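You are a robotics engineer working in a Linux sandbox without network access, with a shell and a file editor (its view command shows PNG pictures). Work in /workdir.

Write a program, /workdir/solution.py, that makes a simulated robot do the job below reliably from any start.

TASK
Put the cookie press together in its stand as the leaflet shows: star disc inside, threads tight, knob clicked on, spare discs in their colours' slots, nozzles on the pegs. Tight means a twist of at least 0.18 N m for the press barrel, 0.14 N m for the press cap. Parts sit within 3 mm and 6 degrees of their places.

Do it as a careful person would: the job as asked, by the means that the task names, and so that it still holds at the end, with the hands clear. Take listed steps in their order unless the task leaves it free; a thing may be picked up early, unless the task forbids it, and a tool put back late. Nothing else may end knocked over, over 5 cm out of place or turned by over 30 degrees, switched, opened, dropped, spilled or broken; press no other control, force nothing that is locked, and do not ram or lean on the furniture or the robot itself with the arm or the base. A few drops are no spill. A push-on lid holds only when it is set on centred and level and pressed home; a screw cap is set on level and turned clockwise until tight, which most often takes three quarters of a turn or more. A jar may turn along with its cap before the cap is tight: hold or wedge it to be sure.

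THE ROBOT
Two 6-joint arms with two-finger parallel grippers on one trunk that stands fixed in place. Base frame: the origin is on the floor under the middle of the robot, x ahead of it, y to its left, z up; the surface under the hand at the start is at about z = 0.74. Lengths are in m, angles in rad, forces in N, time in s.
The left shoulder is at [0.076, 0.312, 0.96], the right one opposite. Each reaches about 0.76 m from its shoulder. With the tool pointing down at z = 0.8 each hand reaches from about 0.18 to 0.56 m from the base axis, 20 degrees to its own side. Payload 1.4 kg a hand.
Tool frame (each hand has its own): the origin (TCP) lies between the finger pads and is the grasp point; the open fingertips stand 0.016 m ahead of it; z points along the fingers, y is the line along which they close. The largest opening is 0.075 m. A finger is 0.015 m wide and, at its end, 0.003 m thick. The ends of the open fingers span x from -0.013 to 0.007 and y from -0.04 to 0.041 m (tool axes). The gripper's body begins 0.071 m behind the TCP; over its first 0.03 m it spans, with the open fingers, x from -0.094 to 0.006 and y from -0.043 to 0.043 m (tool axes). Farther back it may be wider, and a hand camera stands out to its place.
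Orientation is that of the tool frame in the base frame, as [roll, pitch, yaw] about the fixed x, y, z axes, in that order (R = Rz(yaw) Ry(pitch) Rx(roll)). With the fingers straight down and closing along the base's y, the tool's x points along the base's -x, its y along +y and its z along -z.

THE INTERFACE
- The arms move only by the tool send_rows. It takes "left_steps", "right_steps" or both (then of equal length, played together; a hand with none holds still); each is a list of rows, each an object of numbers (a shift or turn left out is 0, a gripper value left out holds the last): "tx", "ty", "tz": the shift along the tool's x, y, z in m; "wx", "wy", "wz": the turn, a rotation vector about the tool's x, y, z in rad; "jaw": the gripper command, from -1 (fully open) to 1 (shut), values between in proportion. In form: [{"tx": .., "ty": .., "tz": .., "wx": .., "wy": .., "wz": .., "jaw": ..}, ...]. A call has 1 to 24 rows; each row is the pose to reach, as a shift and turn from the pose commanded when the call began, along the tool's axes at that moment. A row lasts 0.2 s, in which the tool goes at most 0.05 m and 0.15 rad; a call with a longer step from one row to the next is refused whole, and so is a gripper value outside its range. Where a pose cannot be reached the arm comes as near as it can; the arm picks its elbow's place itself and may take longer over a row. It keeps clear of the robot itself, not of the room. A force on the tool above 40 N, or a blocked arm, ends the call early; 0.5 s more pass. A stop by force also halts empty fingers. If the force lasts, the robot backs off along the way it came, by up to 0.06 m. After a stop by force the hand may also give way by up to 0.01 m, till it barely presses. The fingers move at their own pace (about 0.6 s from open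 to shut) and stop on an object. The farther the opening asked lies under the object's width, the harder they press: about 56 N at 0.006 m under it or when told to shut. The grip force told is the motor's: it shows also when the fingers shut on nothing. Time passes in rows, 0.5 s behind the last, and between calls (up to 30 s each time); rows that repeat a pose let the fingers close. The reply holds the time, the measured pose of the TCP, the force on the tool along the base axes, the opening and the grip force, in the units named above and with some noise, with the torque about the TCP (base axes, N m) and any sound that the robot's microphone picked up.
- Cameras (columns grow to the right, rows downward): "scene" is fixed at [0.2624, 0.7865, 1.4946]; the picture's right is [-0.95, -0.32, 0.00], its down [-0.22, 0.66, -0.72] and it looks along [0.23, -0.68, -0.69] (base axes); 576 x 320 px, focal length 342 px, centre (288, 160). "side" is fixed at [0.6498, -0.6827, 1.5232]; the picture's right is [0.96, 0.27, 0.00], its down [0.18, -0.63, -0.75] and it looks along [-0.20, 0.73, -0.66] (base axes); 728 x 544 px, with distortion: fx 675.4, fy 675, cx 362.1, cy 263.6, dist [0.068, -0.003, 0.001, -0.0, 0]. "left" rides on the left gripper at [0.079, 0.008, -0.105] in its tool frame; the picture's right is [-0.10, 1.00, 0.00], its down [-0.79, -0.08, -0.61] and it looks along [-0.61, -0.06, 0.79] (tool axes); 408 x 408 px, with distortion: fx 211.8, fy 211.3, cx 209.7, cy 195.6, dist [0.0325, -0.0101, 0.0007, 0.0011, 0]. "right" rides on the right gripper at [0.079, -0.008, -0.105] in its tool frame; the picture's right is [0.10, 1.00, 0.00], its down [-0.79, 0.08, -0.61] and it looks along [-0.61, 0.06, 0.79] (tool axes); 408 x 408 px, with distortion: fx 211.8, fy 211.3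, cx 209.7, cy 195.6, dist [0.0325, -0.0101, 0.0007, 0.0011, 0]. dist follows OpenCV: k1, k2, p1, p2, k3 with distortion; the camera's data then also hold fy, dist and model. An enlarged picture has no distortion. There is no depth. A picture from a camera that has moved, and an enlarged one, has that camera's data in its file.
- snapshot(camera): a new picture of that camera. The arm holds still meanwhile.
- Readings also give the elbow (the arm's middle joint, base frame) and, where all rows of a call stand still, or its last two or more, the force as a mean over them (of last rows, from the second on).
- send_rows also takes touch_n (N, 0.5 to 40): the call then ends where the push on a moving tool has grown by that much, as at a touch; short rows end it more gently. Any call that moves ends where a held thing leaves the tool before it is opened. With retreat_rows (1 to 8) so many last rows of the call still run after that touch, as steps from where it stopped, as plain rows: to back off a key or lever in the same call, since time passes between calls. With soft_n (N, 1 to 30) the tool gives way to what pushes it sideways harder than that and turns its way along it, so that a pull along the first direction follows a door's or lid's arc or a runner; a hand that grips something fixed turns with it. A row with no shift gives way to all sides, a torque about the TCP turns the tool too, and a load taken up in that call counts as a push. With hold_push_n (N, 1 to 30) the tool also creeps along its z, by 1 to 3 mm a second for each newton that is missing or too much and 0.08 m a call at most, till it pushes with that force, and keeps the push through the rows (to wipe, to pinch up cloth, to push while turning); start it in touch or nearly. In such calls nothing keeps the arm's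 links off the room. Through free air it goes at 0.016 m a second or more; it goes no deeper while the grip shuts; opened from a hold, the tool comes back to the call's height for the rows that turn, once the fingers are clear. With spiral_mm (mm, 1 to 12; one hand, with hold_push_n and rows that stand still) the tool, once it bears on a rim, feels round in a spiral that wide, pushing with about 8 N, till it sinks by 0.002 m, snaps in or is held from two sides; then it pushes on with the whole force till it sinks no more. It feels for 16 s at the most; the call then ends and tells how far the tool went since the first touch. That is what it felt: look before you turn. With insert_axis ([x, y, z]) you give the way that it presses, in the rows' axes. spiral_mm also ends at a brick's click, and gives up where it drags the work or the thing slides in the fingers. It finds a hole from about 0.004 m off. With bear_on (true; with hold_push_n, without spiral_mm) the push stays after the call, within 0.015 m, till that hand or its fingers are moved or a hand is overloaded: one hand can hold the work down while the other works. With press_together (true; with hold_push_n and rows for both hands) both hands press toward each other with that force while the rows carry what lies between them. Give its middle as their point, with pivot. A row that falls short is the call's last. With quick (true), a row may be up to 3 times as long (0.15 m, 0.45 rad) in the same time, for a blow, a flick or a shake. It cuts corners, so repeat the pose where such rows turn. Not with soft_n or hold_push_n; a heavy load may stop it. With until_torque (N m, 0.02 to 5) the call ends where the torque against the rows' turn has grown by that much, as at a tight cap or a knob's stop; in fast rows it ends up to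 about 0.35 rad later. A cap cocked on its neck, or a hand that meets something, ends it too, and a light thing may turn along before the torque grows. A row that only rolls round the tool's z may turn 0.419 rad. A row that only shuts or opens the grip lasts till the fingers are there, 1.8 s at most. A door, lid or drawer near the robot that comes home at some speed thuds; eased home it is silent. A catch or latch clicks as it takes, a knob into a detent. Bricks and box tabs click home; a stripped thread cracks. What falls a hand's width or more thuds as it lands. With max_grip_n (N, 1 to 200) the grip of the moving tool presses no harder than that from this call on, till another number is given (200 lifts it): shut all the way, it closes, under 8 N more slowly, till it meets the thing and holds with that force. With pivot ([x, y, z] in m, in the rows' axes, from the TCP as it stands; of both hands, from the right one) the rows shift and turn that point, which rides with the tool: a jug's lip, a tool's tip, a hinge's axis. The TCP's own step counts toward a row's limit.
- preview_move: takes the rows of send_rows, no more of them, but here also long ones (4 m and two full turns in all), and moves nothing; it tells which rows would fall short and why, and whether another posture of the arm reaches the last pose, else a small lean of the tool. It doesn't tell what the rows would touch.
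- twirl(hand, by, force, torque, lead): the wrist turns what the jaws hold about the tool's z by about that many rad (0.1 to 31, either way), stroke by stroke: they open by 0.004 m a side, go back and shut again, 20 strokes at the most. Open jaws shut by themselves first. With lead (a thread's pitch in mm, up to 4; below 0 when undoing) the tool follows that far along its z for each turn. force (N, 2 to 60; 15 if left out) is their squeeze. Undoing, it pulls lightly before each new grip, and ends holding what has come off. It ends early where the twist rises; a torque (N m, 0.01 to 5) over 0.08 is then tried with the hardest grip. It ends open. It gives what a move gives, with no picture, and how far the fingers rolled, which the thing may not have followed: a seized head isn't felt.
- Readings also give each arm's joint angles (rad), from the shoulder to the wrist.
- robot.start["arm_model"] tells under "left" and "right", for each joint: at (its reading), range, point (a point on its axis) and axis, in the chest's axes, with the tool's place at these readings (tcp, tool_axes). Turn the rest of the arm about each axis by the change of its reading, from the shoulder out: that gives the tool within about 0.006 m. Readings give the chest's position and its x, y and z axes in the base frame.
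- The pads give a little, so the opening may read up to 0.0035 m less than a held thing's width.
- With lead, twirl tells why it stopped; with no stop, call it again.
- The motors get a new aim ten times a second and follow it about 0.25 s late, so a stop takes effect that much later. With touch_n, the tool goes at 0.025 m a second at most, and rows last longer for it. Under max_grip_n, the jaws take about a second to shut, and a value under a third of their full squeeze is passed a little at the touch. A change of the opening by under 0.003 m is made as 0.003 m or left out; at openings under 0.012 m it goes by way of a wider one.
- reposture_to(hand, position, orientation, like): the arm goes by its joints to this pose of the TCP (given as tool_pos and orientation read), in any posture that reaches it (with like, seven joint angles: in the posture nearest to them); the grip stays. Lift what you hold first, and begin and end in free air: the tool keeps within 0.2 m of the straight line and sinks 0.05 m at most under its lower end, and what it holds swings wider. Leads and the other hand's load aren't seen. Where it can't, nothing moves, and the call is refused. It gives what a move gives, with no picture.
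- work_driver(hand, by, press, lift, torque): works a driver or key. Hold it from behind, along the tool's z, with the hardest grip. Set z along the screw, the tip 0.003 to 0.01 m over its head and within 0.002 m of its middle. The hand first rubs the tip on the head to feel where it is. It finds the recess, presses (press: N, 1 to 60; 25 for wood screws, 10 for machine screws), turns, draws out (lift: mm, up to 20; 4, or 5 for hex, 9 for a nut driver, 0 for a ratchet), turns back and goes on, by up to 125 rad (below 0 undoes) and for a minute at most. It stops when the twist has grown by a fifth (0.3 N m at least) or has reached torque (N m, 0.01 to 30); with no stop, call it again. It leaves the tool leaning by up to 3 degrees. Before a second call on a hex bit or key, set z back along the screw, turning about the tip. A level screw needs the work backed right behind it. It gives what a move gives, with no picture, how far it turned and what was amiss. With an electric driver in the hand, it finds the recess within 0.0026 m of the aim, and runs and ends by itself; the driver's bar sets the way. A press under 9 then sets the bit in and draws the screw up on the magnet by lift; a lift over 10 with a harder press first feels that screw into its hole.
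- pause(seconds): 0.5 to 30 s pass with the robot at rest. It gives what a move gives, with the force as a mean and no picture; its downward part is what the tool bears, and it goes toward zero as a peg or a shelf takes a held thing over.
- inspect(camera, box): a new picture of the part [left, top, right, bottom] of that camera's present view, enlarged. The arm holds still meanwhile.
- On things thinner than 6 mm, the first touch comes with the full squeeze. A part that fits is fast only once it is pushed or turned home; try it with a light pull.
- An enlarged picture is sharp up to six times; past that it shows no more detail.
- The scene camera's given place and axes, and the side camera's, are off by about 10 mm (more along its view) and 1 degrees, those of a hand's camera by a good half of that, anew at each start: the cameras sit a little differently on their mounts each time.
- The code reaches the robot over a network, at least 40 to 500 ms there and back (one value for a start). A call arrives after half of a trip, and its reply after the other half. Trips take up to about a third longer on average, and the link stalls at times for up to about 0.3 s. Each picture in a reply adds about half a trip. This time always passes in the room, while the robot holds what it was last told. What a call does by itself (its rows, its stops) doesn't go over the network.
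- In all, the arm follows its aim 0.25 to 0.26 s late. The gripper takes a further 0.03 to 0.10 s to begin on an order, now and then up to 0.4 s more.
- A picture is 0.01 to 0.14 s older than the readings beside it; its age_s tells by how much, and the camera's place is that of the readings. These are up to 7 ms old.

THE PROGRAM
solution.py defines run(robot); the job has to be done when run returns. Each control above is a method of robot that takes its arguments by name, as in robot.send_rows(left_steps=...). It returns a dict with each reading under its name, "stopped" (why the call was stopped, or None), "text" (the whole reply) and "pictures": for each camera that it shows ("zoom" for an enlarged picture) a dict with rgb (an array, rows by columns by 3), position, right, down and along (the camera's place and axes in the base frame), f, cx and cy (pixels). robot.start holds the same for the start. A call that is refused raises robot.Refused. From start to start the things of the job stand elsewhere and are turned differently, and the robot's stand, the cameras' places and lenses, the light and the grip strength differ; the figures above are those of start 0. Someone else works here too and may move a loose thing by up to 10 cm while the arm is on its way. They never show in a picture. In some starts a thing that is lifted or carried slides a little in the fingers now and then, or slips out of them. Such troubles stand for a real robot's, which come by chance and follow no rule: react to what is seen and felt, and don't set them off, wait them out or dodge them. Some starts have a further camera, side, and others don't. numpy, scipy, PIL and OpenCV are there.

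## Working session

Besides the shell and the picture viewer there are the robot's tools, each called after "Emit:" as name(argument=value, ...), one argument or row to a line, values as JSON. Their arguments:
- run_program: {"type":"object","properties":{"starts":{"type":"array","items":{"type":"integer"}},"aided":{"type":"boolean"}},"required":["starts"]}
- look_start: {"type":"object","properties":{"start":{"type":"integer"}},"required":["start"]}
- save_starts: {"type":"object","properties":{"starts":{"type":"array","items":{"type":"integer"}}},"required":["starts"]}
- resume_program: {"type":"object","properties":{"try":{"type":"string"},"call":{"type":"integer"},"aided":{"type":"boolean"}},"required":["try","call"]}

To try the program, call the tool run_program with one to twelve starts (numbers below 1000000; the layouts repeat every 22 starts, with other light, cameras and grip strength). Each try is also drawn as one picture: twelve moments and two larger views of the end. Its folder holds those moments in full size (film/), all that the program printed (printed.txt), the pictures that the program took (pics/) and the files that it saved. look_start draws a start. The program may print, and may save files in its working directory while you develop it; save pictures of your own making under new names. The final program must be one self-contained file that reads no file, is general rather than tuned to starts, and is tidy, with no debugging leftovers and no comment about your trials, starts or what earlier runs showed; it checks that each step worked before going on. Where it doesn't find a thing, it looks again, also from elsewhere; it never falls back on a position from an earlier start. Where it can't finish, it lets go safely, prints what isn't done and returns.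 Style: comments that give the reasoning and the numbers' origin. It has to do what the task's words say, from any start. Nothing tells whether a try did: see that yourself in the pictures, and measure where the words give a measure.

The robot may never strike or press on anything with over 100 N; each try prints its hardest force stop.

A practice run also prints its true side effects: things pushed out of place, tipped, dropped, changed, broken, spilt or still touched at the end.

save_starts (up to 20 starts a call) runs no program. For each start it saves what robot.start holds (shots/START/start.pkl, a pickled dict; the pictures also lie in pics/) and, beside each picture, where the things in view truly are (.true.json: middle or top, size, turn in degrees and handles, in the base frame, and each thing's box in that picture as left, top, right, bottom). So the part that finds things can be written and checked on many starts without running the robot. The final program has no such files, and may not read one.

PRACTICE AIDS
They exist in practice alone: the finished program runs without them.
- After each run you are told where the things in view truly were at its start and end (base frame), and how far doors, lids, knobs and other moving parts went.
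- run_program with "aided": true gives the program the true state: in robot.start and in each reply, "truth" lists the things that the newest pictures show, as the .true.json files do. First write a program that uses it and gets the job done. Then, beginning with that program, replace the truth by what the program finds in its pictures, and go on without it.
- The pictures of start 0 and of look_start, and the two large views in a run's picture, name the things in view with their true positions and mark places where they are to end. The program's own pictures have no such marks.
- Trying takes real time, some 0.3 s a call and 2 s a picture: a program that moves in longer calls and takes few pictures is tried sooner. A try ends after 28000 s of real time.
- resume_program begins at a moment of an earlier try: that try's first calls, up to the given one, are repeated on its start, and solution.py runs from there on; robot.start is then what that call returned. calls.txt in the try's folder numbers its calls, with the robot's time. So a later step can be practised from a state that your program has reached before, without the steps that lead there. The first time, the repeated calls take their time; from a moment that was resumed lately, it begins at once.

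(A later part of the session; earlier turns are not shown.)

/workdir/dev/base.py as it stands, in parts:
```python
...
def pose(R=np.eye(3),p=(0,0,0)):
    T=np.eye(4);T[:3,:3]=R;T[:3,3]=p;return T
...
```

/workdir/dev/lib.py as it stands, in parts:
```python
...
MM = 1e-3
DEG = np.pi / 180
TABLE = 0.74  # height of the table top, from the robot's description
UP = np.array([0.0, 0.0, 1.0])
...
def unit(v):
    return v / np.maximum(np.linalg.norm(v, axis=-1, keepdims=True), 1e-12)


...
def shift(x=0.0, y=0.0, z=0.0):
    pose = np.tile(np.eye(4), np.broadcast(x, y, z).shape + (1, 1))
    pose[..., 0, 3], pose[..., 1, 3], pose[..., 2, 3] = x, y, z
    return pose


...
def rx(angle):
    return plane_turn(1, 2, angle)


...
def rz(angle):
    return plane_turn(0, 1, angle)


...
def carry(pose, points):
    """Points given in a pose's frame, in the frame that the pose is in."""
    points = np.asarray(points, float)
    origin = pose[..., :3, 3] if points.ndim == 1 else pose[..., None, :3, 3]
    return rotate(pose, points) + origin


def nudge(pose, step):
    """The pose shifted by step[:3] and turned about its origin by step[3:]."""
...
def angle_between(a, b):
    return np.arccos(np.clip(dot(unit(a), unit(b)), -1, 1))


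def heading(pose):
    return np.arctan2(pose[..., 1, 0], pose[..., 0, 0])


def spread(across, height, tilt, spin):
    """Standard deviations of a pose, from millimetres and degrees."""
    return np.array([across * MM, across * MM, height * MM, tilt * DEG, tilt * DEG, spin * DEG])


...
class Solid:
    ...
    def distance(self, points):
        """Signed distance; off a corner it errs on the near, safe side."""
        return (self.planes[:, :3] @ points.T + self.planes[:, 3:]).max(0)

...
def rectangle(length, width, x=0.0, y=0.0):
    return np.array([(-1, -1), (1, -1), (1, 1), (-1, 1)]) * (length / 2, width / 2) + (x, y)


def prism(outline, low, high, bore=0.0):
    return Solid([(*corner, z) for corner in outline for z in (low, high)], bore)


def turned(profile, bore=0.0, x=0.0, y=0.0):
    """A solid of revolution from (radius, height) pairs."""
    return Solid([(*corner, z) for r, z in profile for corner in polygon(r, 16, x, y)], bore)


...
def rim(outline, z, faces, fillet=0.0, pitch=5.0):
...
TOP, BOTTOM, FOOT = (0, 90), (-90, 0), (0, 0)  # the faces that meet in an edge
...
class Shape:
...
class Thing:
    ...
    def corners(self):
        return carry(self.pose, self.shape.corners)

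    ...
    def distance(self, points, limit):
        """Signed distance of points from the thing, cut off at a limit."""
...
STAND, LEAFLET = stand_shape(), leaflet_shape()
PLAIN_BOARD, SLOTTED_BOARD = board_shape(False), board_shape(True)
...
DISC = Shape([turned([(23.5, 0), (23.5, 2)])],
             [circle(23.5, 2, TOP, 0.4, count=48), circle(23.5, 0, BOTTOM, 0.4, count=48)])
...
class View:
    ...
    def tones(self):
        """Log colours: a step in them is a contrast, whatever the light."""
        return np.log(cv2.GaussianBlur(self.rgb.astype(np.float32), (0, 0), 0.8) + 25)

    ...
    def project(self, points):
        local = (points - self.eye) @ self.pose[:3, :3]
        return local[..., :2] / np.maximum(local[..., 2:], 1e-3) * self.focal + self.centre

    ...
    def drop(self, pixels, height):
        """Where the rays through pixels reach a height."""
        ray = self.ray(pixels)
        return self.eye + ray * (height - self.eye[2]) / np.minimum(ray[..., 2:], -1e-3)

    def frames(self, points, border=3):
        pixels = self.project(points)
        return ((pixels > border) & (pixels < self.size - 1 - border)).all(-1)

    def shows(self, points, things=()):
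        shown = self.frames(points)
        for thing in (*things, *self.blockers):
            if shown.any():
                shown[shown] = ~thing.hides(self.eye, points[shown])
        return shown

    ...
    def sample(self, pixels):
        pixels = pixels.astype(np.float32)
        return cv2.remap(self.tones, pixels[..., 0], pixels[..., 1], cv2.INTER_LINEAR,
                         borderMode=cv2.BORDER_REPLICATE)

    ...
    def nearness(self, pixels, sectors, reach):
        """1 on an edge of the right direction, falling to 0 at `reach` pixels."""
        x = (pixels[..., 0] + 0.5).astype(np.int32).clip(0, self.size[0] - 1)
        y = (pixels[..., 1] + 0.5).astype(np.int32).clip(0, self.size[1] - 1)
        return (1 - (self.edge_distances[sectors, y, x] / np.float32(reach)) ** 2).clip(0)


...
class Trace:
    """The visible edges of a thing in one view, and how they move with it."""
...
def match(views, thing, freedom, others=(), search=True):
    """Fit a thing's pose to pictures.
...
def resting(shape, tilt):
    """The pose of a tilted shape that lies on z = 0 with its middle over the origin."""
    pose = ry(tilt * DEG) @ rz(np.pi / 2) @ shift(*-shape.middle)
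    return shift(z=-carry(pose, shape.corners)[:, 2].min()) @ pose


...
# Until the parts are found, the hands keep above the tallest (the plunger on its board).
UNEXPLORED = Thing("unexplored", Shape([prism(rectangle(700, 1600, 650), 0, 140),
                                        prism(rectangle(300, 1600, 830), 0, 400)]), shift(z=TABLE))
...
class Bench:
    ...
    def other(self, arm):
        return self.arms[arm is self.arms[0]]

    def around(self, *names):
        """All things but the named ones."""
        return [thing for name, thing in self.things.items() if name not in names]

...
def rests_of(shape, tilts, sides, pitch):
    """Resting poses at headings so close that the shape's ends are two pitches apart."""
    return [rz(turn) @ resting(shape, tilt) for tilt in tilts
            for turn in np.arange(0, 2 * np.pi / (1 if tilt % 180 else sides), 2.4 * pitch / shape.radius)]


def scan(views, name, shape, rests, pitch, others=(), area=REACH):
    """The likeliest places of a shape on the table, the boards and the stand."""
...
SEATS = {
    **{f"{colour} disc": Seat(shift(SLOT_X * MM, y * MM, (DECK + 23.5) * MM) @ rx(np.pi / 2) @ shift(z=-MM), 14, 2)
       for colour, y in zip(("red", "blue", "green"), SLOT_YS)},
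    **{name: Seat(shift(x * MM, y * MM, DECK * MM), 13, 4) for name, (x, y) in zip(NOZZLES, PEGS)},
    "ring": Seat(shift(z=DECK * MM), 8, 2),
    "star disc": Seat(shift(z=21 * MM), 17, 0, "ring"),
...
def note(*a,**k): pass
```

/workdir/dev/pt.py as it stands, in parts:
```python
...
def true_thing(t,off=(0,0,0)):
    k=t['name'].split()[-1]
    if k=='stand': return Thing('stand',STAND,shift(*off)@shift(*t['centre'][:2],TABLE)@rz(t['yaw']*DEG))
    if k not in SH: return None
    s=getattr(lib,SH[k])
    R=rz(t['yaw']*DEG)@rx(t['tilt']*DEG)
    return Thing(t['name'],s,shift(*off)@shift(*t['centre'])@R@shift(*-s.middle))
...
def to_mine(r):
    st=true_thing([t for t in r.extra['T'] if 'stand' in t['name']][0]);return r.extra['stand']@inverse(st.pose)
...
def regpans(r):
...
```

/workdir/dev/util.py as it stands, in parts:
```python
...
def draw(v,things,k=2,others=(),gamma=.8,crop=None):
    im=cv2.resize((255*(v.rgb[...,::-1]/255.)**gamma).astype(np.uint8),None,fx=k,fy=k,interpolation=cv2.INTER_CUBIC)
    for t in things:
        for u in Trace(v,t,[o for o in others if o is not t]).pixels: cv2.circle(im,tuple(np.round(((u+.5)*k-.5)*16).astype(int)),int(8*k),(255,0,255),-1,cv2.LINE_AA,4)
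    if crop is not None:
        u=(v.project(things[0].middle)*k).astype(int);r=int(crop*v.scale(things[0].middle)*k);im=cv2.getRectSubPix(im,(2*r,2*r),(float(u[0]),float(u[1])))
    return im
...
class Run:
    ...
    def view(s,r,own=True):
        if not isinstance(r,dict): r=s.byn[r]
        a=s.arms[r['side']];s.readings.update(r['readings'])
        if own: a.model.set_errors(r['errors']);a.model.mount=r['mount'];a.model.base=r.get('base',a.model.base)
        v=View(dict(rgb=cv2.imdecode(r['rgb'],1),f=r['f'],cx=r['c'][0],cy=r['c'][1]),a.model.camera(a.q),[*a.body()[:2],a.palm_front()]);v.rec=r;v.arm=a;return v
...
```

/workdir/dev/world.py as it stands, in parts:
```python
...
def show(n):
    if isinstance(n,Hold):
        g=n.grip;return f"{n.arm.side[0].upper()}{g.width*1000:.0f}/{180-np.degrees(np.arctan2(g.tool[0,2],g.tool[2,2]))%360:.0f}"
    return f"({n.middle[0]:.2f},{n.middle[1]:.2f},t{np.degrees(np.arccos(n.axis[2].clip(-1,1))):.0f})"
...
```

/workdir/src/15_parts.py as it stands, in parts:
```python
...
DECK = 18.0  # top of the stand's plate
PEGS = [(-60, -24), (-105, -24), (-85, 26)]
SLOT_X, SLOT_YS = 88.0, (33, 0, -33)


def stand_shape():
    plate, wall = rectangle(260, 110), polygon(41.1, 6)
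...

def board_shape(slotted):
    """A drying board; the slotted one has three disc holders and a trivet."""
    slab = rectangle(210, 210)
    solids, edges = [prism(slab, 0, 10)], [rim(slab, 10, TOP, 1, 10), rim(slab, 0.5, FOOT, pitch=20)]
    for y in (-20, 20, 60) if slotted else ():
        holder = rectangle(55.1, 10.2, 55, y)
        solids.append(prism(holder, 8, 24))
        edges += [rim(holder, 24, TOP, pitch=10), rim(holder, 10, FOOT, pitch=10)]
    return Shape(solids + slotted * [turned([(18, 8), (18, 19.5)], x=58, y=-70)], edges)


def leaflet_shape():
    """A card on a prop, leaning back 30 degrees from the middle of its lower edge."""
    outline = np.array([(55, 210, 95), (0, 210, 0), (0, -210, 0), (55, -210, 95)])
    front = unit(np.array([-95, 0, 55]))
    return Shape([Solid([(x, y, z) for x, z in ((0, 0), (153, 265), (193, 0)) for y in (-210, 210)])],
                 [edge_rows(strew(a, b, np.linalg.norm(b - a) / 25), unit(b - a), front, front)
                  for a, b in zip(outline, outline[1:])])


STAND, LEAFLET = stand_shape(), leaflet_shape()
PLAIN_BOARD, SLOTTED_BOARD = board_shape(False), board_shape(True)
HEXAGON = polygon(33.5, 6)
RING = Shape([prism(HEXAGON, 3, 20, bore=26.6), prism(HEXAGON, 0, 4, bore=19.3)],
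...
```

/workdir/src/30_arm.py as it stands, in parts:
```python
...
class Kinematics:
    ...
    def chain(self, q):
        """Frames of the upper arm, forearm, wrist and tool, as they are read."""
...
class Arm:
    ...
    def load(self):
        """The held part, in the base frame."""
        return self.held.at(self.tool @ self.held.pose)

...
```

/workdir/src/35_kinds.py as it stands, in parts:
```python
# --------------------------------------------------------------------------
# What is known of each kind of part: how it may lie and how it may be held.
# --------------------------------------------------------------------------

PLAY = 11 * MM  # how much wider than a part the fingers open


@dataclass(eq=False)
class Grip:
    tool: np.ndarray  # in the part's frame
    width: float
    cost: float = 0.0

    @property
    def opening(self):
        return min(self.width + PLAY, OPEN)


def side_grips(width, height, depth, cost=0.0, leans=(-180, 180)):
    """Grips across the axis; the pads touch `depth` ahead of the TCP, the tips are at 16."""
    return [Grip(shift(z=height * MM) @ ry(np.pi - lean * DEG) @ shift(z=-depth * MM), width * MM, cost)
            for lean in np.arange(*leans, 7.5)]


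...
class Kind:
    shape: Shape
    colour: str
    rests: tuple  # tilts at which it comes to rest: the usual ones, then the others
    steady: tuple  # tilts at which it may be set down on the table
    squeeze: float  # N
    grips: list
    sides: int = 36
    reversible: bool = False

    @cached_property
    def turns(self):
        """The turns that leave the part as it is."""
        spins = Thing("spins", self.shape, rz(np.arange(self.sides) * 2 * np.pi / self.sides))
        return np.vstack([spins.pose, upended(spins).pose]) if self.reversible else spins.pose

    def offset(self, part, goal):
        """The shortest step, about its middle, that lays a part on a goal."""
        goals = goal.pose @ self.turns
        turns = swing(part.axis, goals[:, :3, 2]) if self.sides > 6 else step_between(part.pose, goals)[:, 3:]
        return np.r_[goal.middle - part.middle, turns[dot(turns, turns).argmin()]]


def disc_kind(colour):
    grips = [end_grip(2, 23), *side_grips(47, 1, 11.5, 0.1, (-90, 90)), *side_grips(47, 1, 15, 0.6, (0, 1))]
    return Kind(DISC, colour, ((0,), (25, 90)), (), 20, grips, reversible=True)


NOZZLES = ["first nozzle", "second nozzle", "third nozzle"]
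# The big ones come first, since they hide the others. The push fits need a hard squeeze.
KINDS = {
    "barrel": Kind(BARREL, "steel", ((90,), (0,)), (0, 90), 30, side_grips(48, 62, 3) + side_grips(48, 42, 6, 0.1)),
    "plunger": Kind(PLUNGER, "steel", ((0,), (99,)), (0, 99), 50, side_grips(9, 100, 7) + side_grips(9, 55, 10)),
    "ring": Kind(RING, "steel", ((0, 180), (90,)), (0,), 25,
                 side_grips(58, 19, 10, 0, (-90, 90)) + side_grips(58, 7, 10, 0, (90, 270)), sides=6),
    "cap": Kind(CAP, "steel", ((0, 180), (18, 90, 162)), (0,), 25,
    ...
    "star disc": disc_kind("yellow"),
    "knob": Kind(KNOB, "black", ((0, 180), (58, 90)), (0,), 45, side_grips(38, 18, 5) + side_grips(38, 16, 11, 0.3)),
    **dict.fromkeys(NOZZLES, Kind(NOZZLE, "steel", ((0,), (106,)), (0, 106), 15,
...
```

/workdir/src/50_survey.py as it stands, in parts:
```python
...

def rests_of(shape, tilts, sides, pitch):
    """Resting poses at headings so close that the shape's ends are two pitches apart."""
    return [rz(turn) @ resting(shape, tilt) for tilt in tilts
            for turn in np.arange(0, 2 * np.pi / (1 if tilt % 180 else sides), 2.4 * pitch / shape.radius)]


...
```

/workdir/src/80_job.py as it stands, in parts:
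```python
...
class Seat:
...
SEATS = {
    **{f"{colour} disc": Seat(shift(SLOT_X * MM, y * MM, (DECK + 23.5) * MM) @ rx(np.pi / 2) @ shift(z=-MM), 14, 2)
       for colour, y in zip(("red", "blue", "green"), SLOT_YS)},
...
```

```bash
cd /workdir/dev; cat > t25.py <<'E'
from pt import *
np.set_printoptions(precision=2,suppress=True,linewidth=220)
rng=np.random.default_rng(1)
for key in [(31,22),(31,23),(31,25),(31,26),(31,27),(31,28)]:
    r=Run(key);st=true_thing([t for t in r.extra['T'] if 'stand' in t['name']][0])
    for rec in r.views:
        if rec['tag']!='first': continue
        v=r.view(rec);P=v.pose
        for k in range(2):
            v.pose=nudge(P,np.r_[rng.normal(0,.008,3),unit(rng.normal(size=3))*6*DEG]*k)
            t0=time.time();C=scan([v],'stand',STAND,rests_of(STAND,(0,),1,.01),.01,area=((.3,.72),(-.3,.4)))[:8];t1=time.time()
            ms=[match([v],c,np.c_[np.diag(spread(6,6,3,4)),np.r_[.05*(v.eye-c.middle),0,0,0]]) for c in C]
            ms=[match([v],m.thing,spread(3,3,2,1)) for m in ms]
            print(key,rec['side'],k,'%.1f %.1f'%(t1-t0,time.time()-t1),np.array([m.score for m in ms]),np.array([((heading(c.pose)-heading(st.pose))/DEG+90)%360-90 for c in C]).round())
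E
python3 t25.py
```

```text
(31, 22) left 0 1.4 0.5 [0.89 0.89 0.27 0.28 0.26 0.27 0.26 0.26] [ -5.   5.  24.  15.  34. 191.  63.  24.]
(31, 22) left 1 0.9 0.5 [0.89 0.89 0.26 0.24 0.25 0.25 0.26 0.3 ] [  5.   5.  -5.   5.  24. 191.  15.  63.]
(31, 23) left 0 1.3 0.6 [0.85 0.85 0.5  0.85 0.85 0.85 0.26 0.24] [ -2.   8. 182.  -2.   8. -11. 172.  -2.]
(31, 23) left 1 1.0 0.6 [0.85 0.25 0.37 0.24 0.25 0.21 0.37 0.85] [  8. -21. 182. 105. -79.  27. 184.  -2.]
(31, 23) right 0 1.2 0.7 [0.9  0.9  0.9  0.26 0.43 0.24 0.25 0.25] [  8.  -2.  18. 194. 194. 182. 203. 184.]
(31, 23) right 1 0.9 0.6 [0.9  0.9  0.26 0.25 0.21 0.22 0.9  0.89] [  8.  -2. 172. 172. 194. 203.  18. -11.]
(31, 25) left 0 1.3 0.6 [0.88 0.88 0.22 0.15 0.19 0.18 0.22 0.21] [ -1.   9. -49. -30. 136. -49. -40. -40.]
(31, 25) left 1 1.0 0.6 [0.88 0.88 0.21 0.15 0.24 0.18 0.22 0.21] [ -1. -11.  28. 136.  18. 146. 117. -40.]
(31, 25) right 0 1.1 0.6 [0.23 0.25 0.92 0.26 0.22 0.14 0.21 0.21] [136. -40.   9. 127.  96.  67. 117. 115.]
(31, 25) right 1 0.7 0.5 [0.26 0.25 0.28 0.29 0.92 0.22 0.92 0.25] [136. -88.  96.  86.  -1. 117.   9. 127.]
(31, 26) left 0 1.4 0.7 [0.88 0.88 0.2  0.25 0.47 0.19 0.21 0.24] [  5.  -5. 161. -44. 181. 121. 140. 152.]
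(31, 26) left 1 1.0 0.4 [0.22 0.25 0.26 0.28 0.88 0.25 0.25 0.16] [229. 229. 219.  43.  -5. 219.  53. 248.]
(31, 26) right 0 1.3 0.7 [0.92 0.91 0.92 0.92 0.28 0.92 0.24 0.31] [  5.  -5.  -5. -15. 152.  14.  63. -44.]
(31, 26) right 1 0.9 0.7 [0.92 0.91 0.91 0.19 0.21 0.88 0.27 0.92] [ -5.   5. -15. -53. 121. -24. 200.  14.]
(31, 27) left 0 1.5 0.6 [0.88 0.88 0.22 0.2  0.21 0.21 0.18 0.23] [-10.  -1. 154. -88.  29. 263. 222.  38.]
(31, 27) left 1 1.0 0.6 [0.24 0.24 0.21 0.25 0.2  0.88 0.22 0.22] [ 48. 222.  29.  48. 232. -10.  38. 232.]
(31, 27) right 0 1.1 0.6 [0.89 0.27 0.89 0.23 0.19 0.89 0.27 0.22] [ -1.  67.   9.  87. 232. -10. 263. 263.]
(31, 27) right 1 0.8 0.6 [0.89 0.89 0.28 0.24 0.2  0.17 0.18 0.47] [ -1. -10. 174. 251.  77.  96. 253. 174.]
(31, 28) left 0 1.4 0.5 [0.9  0.9  0.18 0.26 0.21 0.24 0.18 0.2 ] [ -4.   5. 238.  92. 267.  83. -74. 247.]
(31, 28) left 1 1.0 0.6 [0.9  0.9  0.9  0.27 0.24 0.3  0.29 0.34] [ -4.   5.  -4. -26. -74. -14. 141.  -4.]
(31, 28) right 0 1.3 0.7 [0.87 0.87 0.29 0.23 0.28 0.27 0.29 0.25] [  5.  -4.  -4. 160. -14. -26. -16. 209.]
(31, 28) right 1 1.0 0.6 [0.87 0.87 0.28 0.43 0.25 0.87 0.25 0.54] [  5.  15.  -4. 199.   5.  -4. 131. 189.]
```

```bash
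cd /workdir; python3 - <<'E'
p='src/50_survey.py';s=open(p).read()
scan=s[s.index('def rests_of'):]
head='''# --------------------------------------------------------------------------
# Finding things: shapes are slid over the table in panoramas from both hands.
# --------------------------------------------------------------------------

REACH = ((0.24, 0.76), (-0.5, 0.68))  # the part of the table that is searched
COARSE, FINE = 9 * MM, 4 * MM  # pitch of the search for the furniture and for the parts
# Log of red over green, of blue over green, and of the brightness over the table's.
HUES = {"red": (0.9, -0.29, -1.3), "green": (-0.45, -0.75, -0.7), "blue": (-0.26, 0.14, -0.8),
        "yellow": (0.18, -0.9, 0.1), "wood": (0.17, -0.33, -0.2), "grey": (0.01, -0.1, 0), "black": (0, -0.06, -0.9)}
SURE, LIKELY = 0.66, 0.5  # credit of a find; a shape on the wrong thing gets up to 0.45


def grid(xs, ys):
    return np.array([(x, y, 0.0) for x in xs for y in ys])


def hues_at(view, points):
    red, green, blue = view.sample(view.project(points)[None])[0].T
    offsets = np.c_[red - green, blue - green, green - np.median(view.tones[::9, ::9, 1])][:, None] - [*HUES.values()]
    return np.array([*HUES])[np.linalg.norm(offsets * (1, 1, 0.35), axis=2).argmin(1)]  # shade counts little


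'''
tail='''def distinct(things, count):
    """The first few things that are not just the same guess again."""
    kept = []
    for thing in things:
        if len(kept) < count and all(np.abs(thing.corners - other.corners).max() > 15 * MM for other in kept):
            kept.append(thing)
    return kept


class Survey:
    def __init__(self, bench):
        self.bench, self.views = bench, []

    def credit(self, thing, others):
        """How well the panoramas bear a thing out; each may be off by a millimetre."""
        matches = [match([view], thing, spread(1, 1, 1, 1), others) for view in self.views]
        credit = sum(found.score * found.count for found in matches) / (sum(found.count for found in matches) + 5)
        if thing.name not in KINDS:
            return credit
        colours, skin, hits = KINDS[thing.name].colours, carry(thing.pose, thing.shape.skin), [False]
        for view in self.views:
            points = skin[view.shows(skin, [thing, *others])]
            hits += [*np.isin(hues_at(view, 0.85 * points + 0.15 * thing.middle), colours)] if len(points) else []
        # A wrong colour rules a part out, and a colour that no other part has speaks for it.
        return min(np.mean(hits) / 0.5, 1) * (credit + 0.15 * (len(colours) == 1))

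    def find(self, name, searches, freedom):
        """Try one list of guesses after the other, till one is surely right. Returns whether any is likely."""
        self.bench.things.pop(name, None)
        others, best = self.bench.around(), LIKELY
        for guesses in searches:
            log = []
            for guess in guesses:
                thing = match(self.views, guess, freedom, others).thing
                credit = self.credit(thing, others)
                log.append(credit)
                if credit > best:
                    best, self.bench.things[name] = credit, thing
            note("find", name, np.array(log) * 100)
            if best > SURE:
                break
        return name in self.bench.things

    def searches(self, name, shape, hints, rests, sides, pitch):
        """Lists of guesses: where the thing should be, then where the panoramas show its like."""
        yield hints
        others = self.bench.around(name)
        for tilts in rests:
            found = scan(self.views, name, shape, rests_of(shape, tilts, sides, pitch), pitch, others)[:200]
            middles = np.array([thing.middle for thing in found])
            free = np.all([other.distance(middles, 0.01) > 0 for other in others], axis=0)
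            yield distinct(itertools.compress(found, free), 7)


'''
open(p,'w').write(head+scan+tail)
p='src/35_kinds.py';s=open(p).read()
s=s.replace('    colour: str\n','    colours: tuple\n').replace('Kind(DISC, colour,','Kind(DISC, (colour,),').replace('"steel"','STEEL').replace('KNOB, "black"','KNOB, ("black",)')
s=s.replace('NOZZLES = [','STEEL = ("wood", "grey", "black")  # whatever it mirrors\nNOZZLES = [')
open(p,'w').write(s)
E
cd dev; cat > t26.py <<'E'
from pt import *
np.set_printoptions(precision=0,suppress=True,linewidth=220)
lib.note=lambda *a,**k:print('    ',*a)
for key in eval(sys.argv[1]):
    r=Run(key);V,b=regpans(r);M=to_mine(r);T=r.extra['T'];del b.things['unexplored'];S=Survey(b);S.views=V
    def rep(n,t0):
        if n not in b.things: print(key,n,'MISSING');return
        th=b.things[n];d=min((np.linalg.norm(carry(M,t['centre'])-th.middle),t['name'],t.get('tilt')) for t in T)
        print(key,n,'%.0fs'%(time.time()-t0),'%.1f'%(d[0]*1000),d[1:],round(angle_between(th.axis,UP)/DEG),th.pose[:3,3]*1000)
    for n,sh,sides in (('leaflet',LEAFLET,1),('b1',PLAIN_BOARD,4),('b2',PLAIN_BOARD,4)):
        t0=time.time();S.find(n,S.searches(n,sh,[],[(0,)],sides,COARSE),spread(7,.3,.1,3));rep(n,t0)
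    for n,k in KINDS.items():
        t0=time.time();S.find(n,S.searches(n,k.shape,[Thing(n,k.shape,b.things['stand'].pose@SEATS[n].pose)],k.rests,k.sides,FINE),spread(3,3,6,6));rep(n,t0)
E
python3 t26.py "[(31,28),(31,25)]"
```

```text
     find leaflet []
     find leaflet [90. 93. 62.  0.  0. 33. 36.]
(31, 28) leaflet 6s 252.4 ('cookie press stand', 0) 0 [697.  96. 741.]
     find b1 []
     find b1 [77. 77. 62. 51. 62. 77. 62.]
(31, 28) b1 2s 7.8 ('slotted drying board', 0) 0 [ 502. -132.  740.]
     find b2 []
     find b2 [54. 62. 55. 51. 62. 57. 62.]
(31, 28) b2 2s 2.4 ('plain drying board', 0) 0 [542. 443. 740.]
     find barrel [21.]
     find barrel [69. 69. 39. 40. 58. 28. 34.]
(31, 28) barrel 18s 3.5 ('press barrel', 90) 90 [628. 545. 773.]
     find plunger [16.]
     find plunger [28. 24. 28. 22. 25. 24. 19.]
     find plunger [74. 73. 73. 26. 32. 34. 28.]
(31, 28) plunger 22s 2.8 ('press plunger', 99) 99 [ 653. -186.  761.]
     find ring [56.]
     find ring [84. 84. 60. 60. 42. 28. 28.]
(31, 28) ring 5s 2.4 ('six-sided press ring', 0) 0 [460. 421. 750.]
     find cap [18.]
     find cap [77. 61. 28. 24. 26. 26. 34.]
(31, 28) cap 2s 2.6 ('press cap', 0) 1 [564. 418. 750.]
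     find red disc [26.]
     find red disc [ 0.  0.  0. 21.  0.  0.  0.]
     find red disc [0. 0. 0. 0. 0. 0. 0.]
(31, 28) red disc MISSING
     find green disc [0.]
     find green disc [ 0.  0. 49.  3.  0.  4. 28.]
     find green disc [ 5. 76.  0. 74.  3.  0.  0.]
(31, 28) green disc 17s 2.4 ('bar disc', 90) 90 [ 529. -185.  773.]
     find blue disc [14.]
     find blue disc [ 0. 29.  0.  0. 14. 38.  0.]
     find blue disc [73.  0.  0.  0. 73.  0.  0.]
(31, 28) blue disc 18s 1.4 ('flower disc', 90) 91 [ 569. -181.  772.]
     find star disc [0.]
     find star disc [96.  0.  0.  0.  0.  0.  0.]
(31, 28) star disc 2s 2.2 ('star disc', 0) 1 [ 439. -198.  760.]
     find knob [7.]
     find knob [78.  3. 13.  0.  0.  3. 14.]
(31, 28) knob 2s 3.0 ('press knob', 0) 2 [ 452. -106.  749.]
     find first nozzle [24.]
     find first nozzle [84. 76. 82. 28. 29. 30. 22.]
(31, 28) first nozzle 1s 4.0 ('icing nozzle', 0) 1 [443. 488. 750.]
     find second nozzle [20.]
     find second nozzle [76. 82. 28. 29. 30. 22. 24.]
(31, 28) second nozzle 1s 3.9 ('icing nozzle', 0) 1 [536. 542. 750.]
     find third nozzle [17.]
     find third nozzle [76. 28. 29. 30. 22. 24. 23.]
(31, 28) third nozzle 1s 2.9 ('icing nozzle', 0) 0 [526. 494. 750.]
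     find leaflet []
     find leaflet [91. 90. 91. 31. 28. 28. 34.]
(31, 25) leaflet 6s 299.4 ('cookie press stand', 0) 0 [683.  94. 740.]
     find b1 []
     find b1 [79. 79. 59. 49. 48. 60. 34.]
(31, 25) b1 2s 7.2 ('slotted drying board', 0) 0 [ 546. -169.  740.]
     find b2 []
     find b2 [63. 59. 59. 60. 38. 37. 32.]
(31, 25) b2 2s 7.8 ('slotted drying board', 0) 0 [ 539. -165.  750.]
     find barrel [13.]
     find barrel [68. 58. 60. 63. 32. 32. 29.]
(31, 25) barrel 17s 1.8 ('press barrel', 90) 90 [580. 481. 772.]
     find plunger [14.]
     find plunger [31. 26. 25. 23. 27. 29. 22.]
     find plunger [80. 55. 73. 79. 50. 29. 49.]
(31, 25) plunger 21s 1.9 ('press plunger', 99) 99 [396. -77. 762.]
     find ring [52.]
     find ring [81. 57. 49. 27. 32. 56. 28.]
(31, 25) ring 4s 0.9 ('six-sided press ring', 0) 0 [482. 357. 749.]
     find cap [15.]
     find cap [56. 60. 31. 24. 75. 40. 23.]
(31, 25) cap 2s 0.8 ('press cap', 17) 16 [579. 298. 748.]
     find red disc [19.]
     find red disc [ 0.  0.  0. 11.  0.  0.  0.]
     find red disc [65.  0. 82.  0.  0. 81.  0.]
(31, 25) red disc 14s 1.2 ('heart disc', 90) 93 [ 528. -225.  774.]
     find green disc [35.]
     find green disc [ 0.  0.  0.  4.  0. 30.  0.]
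     find green disc [0. 0. 0. 0. 0. 0. 0.]
(31, 25) green disc MISSING
     find blue disc [30.]
     find blue disc [ 0. 15.  0. 34.  0.  2. 30.]
     find blue disc [4. 0. 0. 0. 0. 0. 0.]
(31, 25) blue disc MISSING
     find star disc [0.]
     find star disc [94.  0.  0.  0.  0.  0.  0.]
(31, 25) star disc 1s 1.7 ('star disc', 0) 1 [ 480. -232.  761.]
     find knob [2.]
     find knob [ 0. 56.  2. 51.  6. 87. 18.]
(31, 25) knob 2s 1.8 ('press knob', 0) 4 [ 521. -106.  749.]
     find first nozzle [18.]
     find first nozzle [56. 76. 37. 30. 32. 21. 20.]
(31, 25) first nozzle 1s 1.1 ('icing nozzle', 0) 1 [440. 444. 749.]
     find second nozzle [17.]
     find second nozzle [56. 37. 30. 32. 21. 20. 18.]
     find second nozzle [60. 32. 18. 38. 38. 35. 24.]
(31, 25) second nozzle 9s 0.8 ('icing nozzle', 106) 105 [658. 387. 756.]
     find third nozzle [14.]
     find third nozzle [56. 37. 30. 32. 21. 20. 18.]
     find third nozzle [32. 18. 38. 38. 35. 24. 38.]
(31, 25) third nozzle 9s 4.2 ('icing nozzle', 0) 6 [550. 456. 747.]
```

```bash
cd /workdir; cat > src/50_survey.py <<'E'
# --------------------------------------------------------------------------
# Finding things: shapes are slid over the table in panoramas from both hands.
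# --------------------------------------------------------------------------

REACH = ((0.24, 0.76), (-0.5, 0.68))  # the part of the table that is searched
COARSE, FINE = 9 * MM, 4 * MM  # pitch of the search for the furniture and for the parts
# Log of red over green, of blue over green, and of the brightness over the table's.
HUES = {"red": (0.9, -0.29, -1.3), "green": (-0.45, -0.75, -0.7), "blue": (-0.26, 0.14, -0.8),
        "yellow": (0.18, -0.9, 0.1), "wood": (0.17, -0.33, -0.2), "grey": (0.01, -0.1, 0), "black": (0, -0.06, -0.9)}
SURE, LIKELY = 0.66, 0.48  # credit of a find; a shape on the wrong thing gets about 0.3


def grid(xs, ys):
    return np.array([(x, y, 0.0) for x in xs for y in ys])


def hues_at(view, points):
    red, green, blue = view.sample(view.project(points)[None])[0].T
    offsets = np.c_[red - green, blue - green, green - np.median(view.tones[::9, ::9, 1])][:, None] - [*HUES.values()]
    return np.array([*HUES])[np.linalg.norm(offsets * (1, 1, 0.35), axis=2).argmin(1)]  # shade counts little


def scan(views, name, shape, tilts, sides, others=()):
    """The likeliest places of a shape, the best first. Parts may also lie on the boards and the stand."""
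    kind = KINDS.get(name)
    pitch = FINE if kind else COARSE
    # From one heading to the next, the shape's ends move by about two pitches.
    rests = [rz(turn) @ resting(shape, tilt) for tilt in tilts
             for turn in np.arange(0, 2 * np.pi / (1 if tilt % 180 else sides), 2.4 * pitch / shape.radius)]
    slides = grid(*[pitch * np.arange(-7, 8)] * 2)
    slabs = [Thing(o.name, Shape(o.shape.solids[:1]), o.pose) for o in others if kind and o.name not in KINDS]
    found = []
    for cell in grid(*(np.arange(low + 7 * pitch, high + 7 * pitch, 15 * pitch) for low, high in REACH)):
        places = cell + slides + TABLE * UP
        for slab in slabs:
            places[slab.distance(places + 3 * MM * UP, 0.01) < 0, 2] = slab.corners[:, 2].max()
        free = np.all([other.distance(places + 5 * MM * UP, 0.01) > 0 for other in others], axis=0)
        shown = [free & view.shows(places + 0.015 * UP, others) for view in views]
        if kind and not any(np.isin(hues_at(view, places + 0.015 * UP)[seen], kind.colours).sum() > 3
                            for view, seen in zip(views, shown)):
            continue
        for rest in rests:
            hits, looks = np.zeros(len(places)), 0.5  # a place that one view alone shows counts less
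            for view, seen in zip(views, shown):
                trace = Trace(view, Thing(name, shape, shift(*places[seen].mean(0)) @ rest)) if seen.any() else None
                if trace and trace.count > 10:
                    some = slice(None, None, trace.count // 45 + 1)
                    pixels = view.project(trace.points[some] + (places[seen] - places[seen].mean(0))[:, None])
                    hits[seen] += view.nearness(pixels, trace.sectors[some], 1.2 * pitch * trace.scale).mean(1)
                    looks = looks + seen
            best = np.argmax(hits / looks)
            found.append(((hits / looks)[best], Thing(name, shape, shift(*places[best]) @ rest)))
    return [thing for _, thing in sorted(found, key=lambda entry: -entry[0])]


def distinct(things, count):
    """The first few things that are not just the same guess again."""
    kept = []
    for thing in things:
        if all(np.abs(thing.corners - other.corners).max() > 15 * MM for other in kept):
            kept.append(thing)
        if len(kept) == count:
            break
    return kept


class Survey:
    def __init__(self, bench):
        self.bench, self.views = bench, []

    def credit(self, thing, others):
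        """How well the panoramas bear a thing out; each may be off by a millimetre."""
        matches = [match([view], thing, spread(1, 1, 1, 1), others) for view in self.views]
        credit = sum(found.score * found.count for found in matches) / (sum(found.count for found in matches) + 5)
        if thing.name not in KINDS:
            return credit
        colours, skin = KINDS[thing.name].colours, carry(thing.pose, thing.shape.skin)
        hues = np.concatenate([hues_at(view, 0.85 * skin + 0.15 * thing.middle)[view.shows(skin, [thing, *others])]
                               for view in self.views])
        # A wrong colour rules a part out, and a colour that no other part has speaks for it.
        return min(2 * np.isin(hues, colours).sum() / (len(hues) + 1), 1) * (credit + 0.15 * (len(colours) == 1))

    def find(self, name, searches, freedom):
        """Try one list of guesses after the other, till one is surely right. Returns whether any is likely."""
        self.bench.things.pop(name, None)
        others, best = self.bench.around(), LIKELY
        for guesses in searches:
            log = []
            for guess in guesses:
                thing = match(self.views, guess, freedom, others).thing
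                sunk = guess.corners[:, 2].min() - thing.corners[:, 2].min()
                credit = self.credit(thing, others) - 0.03 * max(sunk / MM - 4, 0)
                log.append(credit)
                if credit > best:
                    best, self.bench.things[name] = credit, thing
            note("find", name, np.array(log) * 100)
            if best > SURE:
                break
        return name in self.bench.things

    def find_furniture(self):
        """The leaflet and the boards, which the hands have to keep clear of."""
        things, level = self.bench.things, spread(7, 0.3, 0.1, 3)
        for name, shape, sides in (("leaflet", LEAFLET, 1), *((name, PLAIN_BOARD, 4) for name in BOARDS)):
            self.find(name, self.searches(name, shape, [], [(0,)], sides), level)
        # The slotted board is the one, and lies the way, in which its holders show.
        holders = [Thing(name, HOLDERS, things[name].pose @ rz(turn * DEG))
                   for name in BOARDS if name in things for turn in (0, 90, 180, 270)]
        note("holders", np.array([self.credit(thing, []) * 100 for thing in holders]))
        for thing in sorted(holders, key=lambda thing: self.credit(thing, []))[-1:]:
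            things[thing.name] = Thing(thing.name, SLOTTED_BOARD, thing.pose)

    def searches(self, name, shape, hints, rests, sides):
        """Lists of guesses: where the thing was or should be, then where the panoramas show its like."""
        last = [self.bench.things[name]] if name in self.bench.things else []
        scans = (distinct(scan(self.views, name, shape, tilts, sides, self.bench.around(name)), 8) for tilts in rests)
        return itertools.chain([last + [Thing(name, shape, pose) for pose in hints]], scans)

    def find_part(self, name, hints=()):
        kind = KINDS[name]
        racks = [board.pose @ rack for board in self.bench.around() for rack in RACKS
                 if board.shape is SLOTTED_BOARD and kind.shape is DISC]
        return self.find(name, self.searches(name, kind.shape, [*hints, *racks], kind.rests, kind.sides), spread(3, 2, 5, 6))

    def find_towel(self):
        """The towel has no fixed shape; it is what lies between the blue stripes."""
        self.bench.things.pop("towel", None)
        points = grid(*(np.arange(low, high + 0.1, 6 * MM) for low, high in np.subtract(REACH, 0.05))) + (TABLE + 0.02) * UP
        stripes = []
        for view in self.views:
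            blue = points[view.frames(points) & (hues_at(view, points) == "blue")]
            stripes.append(blue[view.shows(view.drop(view.project(blue), TABLE + 1 * MM), self.bench.around())])
        stripes = np.vstack(stripes)[:, :2]
        if len(stripes) > 50:
            apart = np.linalg.norm(stripes - np.median(stripes, axis=0), axis=1)
            crowded = (np.linalg.norm(stripes[:, None] - stripes, axis=2) < 0.012).sum(1) > 5
            outline = stripes[crowded & (apart < 3 * np.median(apart))]
            self.bench.things["towel"] = Thing("towel", Shape([prism(outline / MM, 0, 50)]), shift(z=TABLE))


E
python3 - <<'E'
p='src/15_parts.py';s=open(p).read()
old=s[s.index('def board_shape'):s.index('def leaflet_shape')]
new='''def board_shapes():
    """The plain drying board, the slotted one's disc holders and trivet, and both together."""
    slab = rectangle(210, 210)
    plain = Shape([prism(slab, 0, 10)], [rim(slab, 10, TOP, 1, 10), rim(slab, 0.5, FOOT, pitch=20)])
    outlines = [rectangle(55.1, 10.2, x, y) for x, y in HOLDER_SPOTS]
    holders = Shape([*(prism(outline, 8, 24) for outline in outlines), turned([(18, 8), (18, 19.5)], 0, *TRIVET)],
                    [rim(outline, z, faces, pitch=10) for outline in outlines for z, faces in ((24, TOP), (10, FOOT))])
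    return plain, holders, Shape(plain.solids + holders.solids, [plain.edges, holders.edges])


def on_edge(x, y, floor):
    """The pose of a disc that stands in a slot."""
    return shift(x * MM, y * MM, (floor + 23.5) * MM) @ rx(np.pi / 2) @ shift(z=-MM)


'''
s=s.replace(old,new).replace('PLAIN_BOARD, SLOTTED_BOARD = board_shape(False), board_shape(True)\n','''PLAIN_BOARD, HOLDERS, SLOTTED_BOARD = board_shapes()
RACKS = [*(on_edge(x, y, 10) for x, y in HOLDER_SPOTS), shift(*np.r_[TRIVET, 19.5] * MM)]  # where discs dry
''').replace('SLOT_X, SLOT_YS = 88.0, (33, 0, -33)\n','''SLOT_X, SLOT_YS = 88.0, (33, 0, -33)
HOLDER_SPOTS, TRIVET = [(55, -20), (55, 20), (55, 60)], (58, -70)  # on the slotted board
BOARDS = ("first board", "second board")
''')
open(p,'w').write(s)
p='src/80_job.py';s=open(p).read()
s=s.replace("Seat(shift(SLOT_X * MM, y * MM, (DECK + 23.5) * MM) @ rx(np.pi / 2) @ shift(z=-MM), 14, 2)","Seat(on_edge(SLOT_X, y, DECK), 14, 2)")
open(p,'w').write(s)
E
cd dev; cat > t26.py <<'E'
from pt import *
np.set_printoptions(precision=0,suppress=True,linewidth=220)
L=[];lib.note=lambda *a,**k:L.append(' '.join('%.0f'%x for x in sorted(a[-1])[::-1][:4]))
ims=[]
for key in eval(sys.argv[1]):
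    r=Run(key);V,b=regpans(r);M=to_mine(r);T=r.extra['T'];del b.things['unexplored'];S=Survey(b);S.views=V
    def rep(n,t0):
        if n not in b.things: print(key,n,'MISSING',L);L.clear();return
        th=b.things[n];d=min((np.linalg.norm(carry(M,t['centre'])-th.middle),t['name'],t.get('tilt')) for t in T)
        print(key[1],n,'%.0fs'%(time.time()-t0),'%.1f'%(d[0]*1000),d[1].split()[-1],d[2],round(angle_between(th.axis,UP)/DEG),' / '.join(L));L.clear()
    t0=time.time();S.find_furniture();rep(BOARDS[0],t0);rep(BOARDS[1],t0)
    for n,k in KINDS.items():
        t0=time.time();S.find_part(n,[b.things['stand'].pose@SEATS[n].pose]);rep(n,t0)
    S.find_towel();c=b.things['towel'].corners-carry(M,[t for t in T if 'towel' in t['name']][0]['centre']);print('towel',c.min(0)*1000,c.max(0)*1000,len(c))
    pickle.dump({n:t.pose for n,t in b.things.items()},open(f'/tmp/found{key[1]}.pkl','wb'))
E
python3 t26.py "[(31,23),(31,25),(31,26)]" > /tmp/a.txt & sleep 2; python3 t26.py "[(31,27),(31,28),(16,7),(16,13)]" >/tmp/b.txt; wait; cat /tmp/a.txt /tmp/b.txt
```

```text
23 first board 15s 2.1 board 0 0  / 92 92 92 89 /  / 76 76 70 70 /  / 70 70 36 35 / 54 26 25 13
23 second board 15s 1.7 board 0 0 
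23 barrel 24s 1.7 barrel 90 91 13 / 64 63 62 62 / 33 32 24 24
23 plunger 4s 2.3 plunger 0 0 8 / 76 25 24 23
23 ring 7s 1.9 ring 0 1 14 / 74 58 48 43
23 cap 36s 1.3 cap 0 2 19 / 62 51 28 27 / 52 49 47 33
23 red disc 1s 2.6 disc 90 91 74 0 0 0
23 green disc 1s 3.3 disc 90 91 78 3 2 0
23 blue disc 1s 1.8 disc 90 89 81 18 0 0
23 star disc 1s 2.7 disc 0 1 92 0 0 0
23 knob 2s 2.3 knob 0 6 5 / 76 63 47 15
23 first nozzle 2s 1.8 nozzle 0 0 19 / 72 69 68 33
23 second nozzle 2s 1.6 nozzle 0 1 16 / 69 68 33 30
23 third nozzle 2s 1.4 nozzle 0 1 18 / 68 33 30 29
towel [-147.  -95.  -23.] [105.  67.  27.] 26
25 first board 14s 1.3 board 0 0  / 91 91 90 34 /  / 79 79 79 60 /  / 60 59 37 33 / 55 24 19 15
25 second board 14s 1.7 board 0 0 
25 barrel 19s 0.8 barrel 90 91 9 / 69 68 59 58
25 plunger 29s 1.9 plunger 99 99 16 / 32 31 26 25 / 80 79 53 52
25 ring 7s 0.8 ring 0 0 15 / 80 54 53 27
25 cap 35s 0.9 cap 17 17 14 / 58 45 30 28 / 76 75 62 38
25 red disc 1s 1.4 disc 90 88 87 13 0 0
25 green disc 1s 2.4 disc 90 89 84 13 0 0
25 blue disc 1s 2.1 disc 90 90 82 22 0 0
25 star disc 1s 1.7 disc 0 1 93 0 0 0
25 knob 3s 2.4 knob 0 3 2 / 87 50 50 17
25 first nozzle 2s 1.0 nozzle 0 1 17 / 76 67 40 31
25 second nozzle 3s 1.1 nozzle 0 1 18 / 67 40 31 31
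25 third nozzle 11s 0.7 nozzle 106 105 14 / 40 32 31 31 / 60 35 35 35
towel [-150.  -95.  -23.] [108. 109.  27.] 22
26 first board 13s 2.0 board 0 0  / 54 48 44 31 /  / 73 73 73 65 /  / 65 64 64 41 / 62 27 22 17
26 second board 13s 2.1 board 0 0 
26 barrel 17s 302.3 disc 90 103 12 / 79 78 70 70
26 plunger 3s 1.8 plunger 0 0 13 / 80 40 37 36
26 ring 6s 2.1 ring 0 0 7 / 77 74 55 54
26 cap 3s 1.6 cap 0 1 11 / 73 57 46 41
26 red disc 1s 1.6 disc 90 89 84 22 0 0
26 green disc 1s 2.4 disc 90 88 81 29 0 0
26 blue disc 1s 2.5 disc 90 90 80 14 0 0
26 star disc 1s 1.1 disc 0 1 96 0 0 0
26 knob 2s 1.6 knob 0 5 0 / 83 54 48 14
26 first nozzle 2s 3.2 nozzle 0 1 17 / 77 70 49 47
26 second nozzle 2s 3.6 nozzle 0 0 18 / 70 49 47 32
26 third nozzle 10s 3.2 nozzle 106 106 14 / 49 47 34 32 / 83 58 57 54
towel [ -1. -17. -23.] [107. 103.  27.] 14
27 first board 14s 1.7 board 0 0  / 92 33 32 31 /  / 79 79 78 69 /  / 69 69 40 37 / 46 20 15 11
27 second board 14s 2.6 board 0 0 
27 barrel 19s 7.0 barrel 103 78 11 / 69 50 49 38
27 plunger 5s 1.9 plunger 0 0 9 / 81 32 26 25
27 ring 6s 1.9 ring 0 1 18 / 81 61 51 40
27 cap 3s 2.2 cap 0 2 11 / 77 59 29 27
27 red disc 1s 2.3 disc 90 89 80 8 0 0
27 green disc 1s 2.9 disc 90 89 84 24 0 0
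27 blue disc 1s 2.9 disc 90 90 78 43 0 0
27 star disc 1s 2.4 disc 0 0 94 0 0 0
27 knob 3s 4.3 knob 0 5 1 / 75 40 34 28
27 first nozzle 2s 2.8 nozzle 0 1 20 / 77 74 27 27
27 second nozzle 2s 2.4 nozzle 0 1 14 / 74 27 27 26
27 third nozzle 10s 2.6 nozzle 106 103 16 / 32 27 27 26 / 48 37 36 36
towel [-145.  -59.  -23.] [89. 73. 27.] 22
28 first board 12s 2.6 board 0 0  / 93 90 62 36 /  / 77 77 77 74 /  / 62 62 62 51 / 55 26 19 16
28 second board 12s 2.4 board 0 0 
28 barrel 22s 3.5 barrel 90 90 10 / 69 69 69 58
28 plunger 27s 2.8 plunger 99 99 17 / 29 28 25 25 / 73 73 73 38
28 ring 8s 2.4 ring 0 0 21 / 84 83 60 60
28 cap 3s 2.6 cap 0 1 17 / 77 61 30 29
28 red disc 1s 2.2 disc 90 88 88 21 0 0
28 green disc 1s 2.7 disc 90 89 88 0 0 0
28 blue disc 1s 2.0 disc 90 89 82 14 0 0
28 star disc 1s 2.4 disc 0 1 96 0 0 0
28 knob 2s 3.0 knob 0 2 7 / 78 61 13 10
28 first nozzle 2s 4.0 nozzle 0 1 23 / 84 82 77 30
28 second nozzle 2s 3.9 nozzle 0 1 19 / 82 77 30 29
28 third nozzle 2s 2.9 nozzle 0 0 20 / 77 30 29 27
towel [-155.  -90.  -23.] [103.  84.  27.] 28
7 first board 13s 0.7 board 0 0  / 90 90 90 88 /  / 73 73 73 70 /  / 70 70 70 70 / 53 28 25 16
7 second board 13s 0.9 board 0 0 
7 barrel 20s 1.1 barrel 90 91 11 / 64 64 64 63 / 26 25 21 21
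7 plunger 3s 0.8 plunger 0 1 15 / 70 25 23 23
7 ring 6s 1.2 ring 0 1 23 / 75 75 57 57
7 cap 3s 1.7 cap 0 1 16 / 68 56 42 39
7 red disc 1s 1.7 disc 90 89 75 47 0 0
7 green disc 1s 1.8 disc 90 89 79 26 2 0
7 blue disc 1s 1.8 disc 90 88 81 10 0 0
7 star disc 1s 2.1 disc 0 1 89 0 0 0
7 knob 3s 0.9 knob 180 178 2 / 82 67 21 16
7 first nozzle 2s 1.4 nozzle 0 1 19 / 79 73 35 33
7 second nozzle 2s 1.8 nozzle 0 1 19 / 73 35 33 33
7 third nozzle 11s 1.5 nozzle 106 104 18 / 35 33 33 31 / 74 34 33 33
towel [-150. -101.  -23.] [108.  67.  27.] 24
13 first board 11s 2.1 board 0 0  / 78 46 31 22 /  / 68 68 67 67 /  / 67 67 66 66 / 48 24 22 13
13 second board 11s 0.7 board 0 0 
13 barrel 16s 10.2 barrel 102 99 16 / 53 45 44 43 / 50 35 29 29
13 plunger 20s 282.3 disc 0 101 11 / 47 38 34 33 / 55 54 46 44
13 ring 6s 1.1 ring 0 1 17 / 77 77 58 58
13 cap 24s 0.5 cap 19 20 13 / 45 43 42 36 / 81 79 66 66
13 red disc 0s 1.8 disc 90 89 76 9 0 0
13 green disc 0s 1.8 disc 90 90 81 26 0 0
13 blue disc 0s 2.1 disc 90 90 78 22 0 0
(16, 13) star disc MISSING ['0 0 0 0', '19 6', '19 4 0 0']
13 knob 1s 2.6 knob 0 3 4 / 80 14 10 7
13 first nozzle 1s 1.6 nozzle 0 1 13 / 77 76 38 37
13 second nozzle 1s 0.3 nozzle 0 1 15 / 76 38 37 37
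13 third nozzle 7s 0.6 nozzle 106 103 21 / 38 37 37 33 / 64 55 55 51
towel [  29. -100.  -23.] [83. 62. 27.] 16
```

```bash
cd /workdir/dev; cat > t27.py <<'E'
from pt import *
ims=[]
for key,k in eval(sys.argv[1]):
    r=Run(key);V,b=regpans(r);F=pickle.load(open(f'/tmp/found{key[1]}.pkl','rb'))
    ths=[Thing(n,KINDS[n].shape if n in KINDS else {'leaflet':LEAFLET,'stand':STAND}.get(n,PLAIN_BOARD),p) for n,p in F.items() if n!='towel']
    print(key,F['barrel'][:3,3],F['plunger'][:3,3],F['leaflet'][:3,3],heading(F['leaflet']))
    ims.append(draw(V[k],ths,1))
cv2.imwrite('m.png',np.vstack(ims))
E
python3 t27.py "[((31,26),2),((16,13),2)]"
```

```text
(31, 26) [ 0.403 -0.311  1.046] [ 0.58  -0.112  0.751] [ 0.353 -0.486  0.74 ] 1.5703551777330615
(16, 13) [0.533 0.472 0.774] [ 0.395 -0.386  1.029] [ 0.227 -0.287  0.74 ] 0.21337497378799178
```

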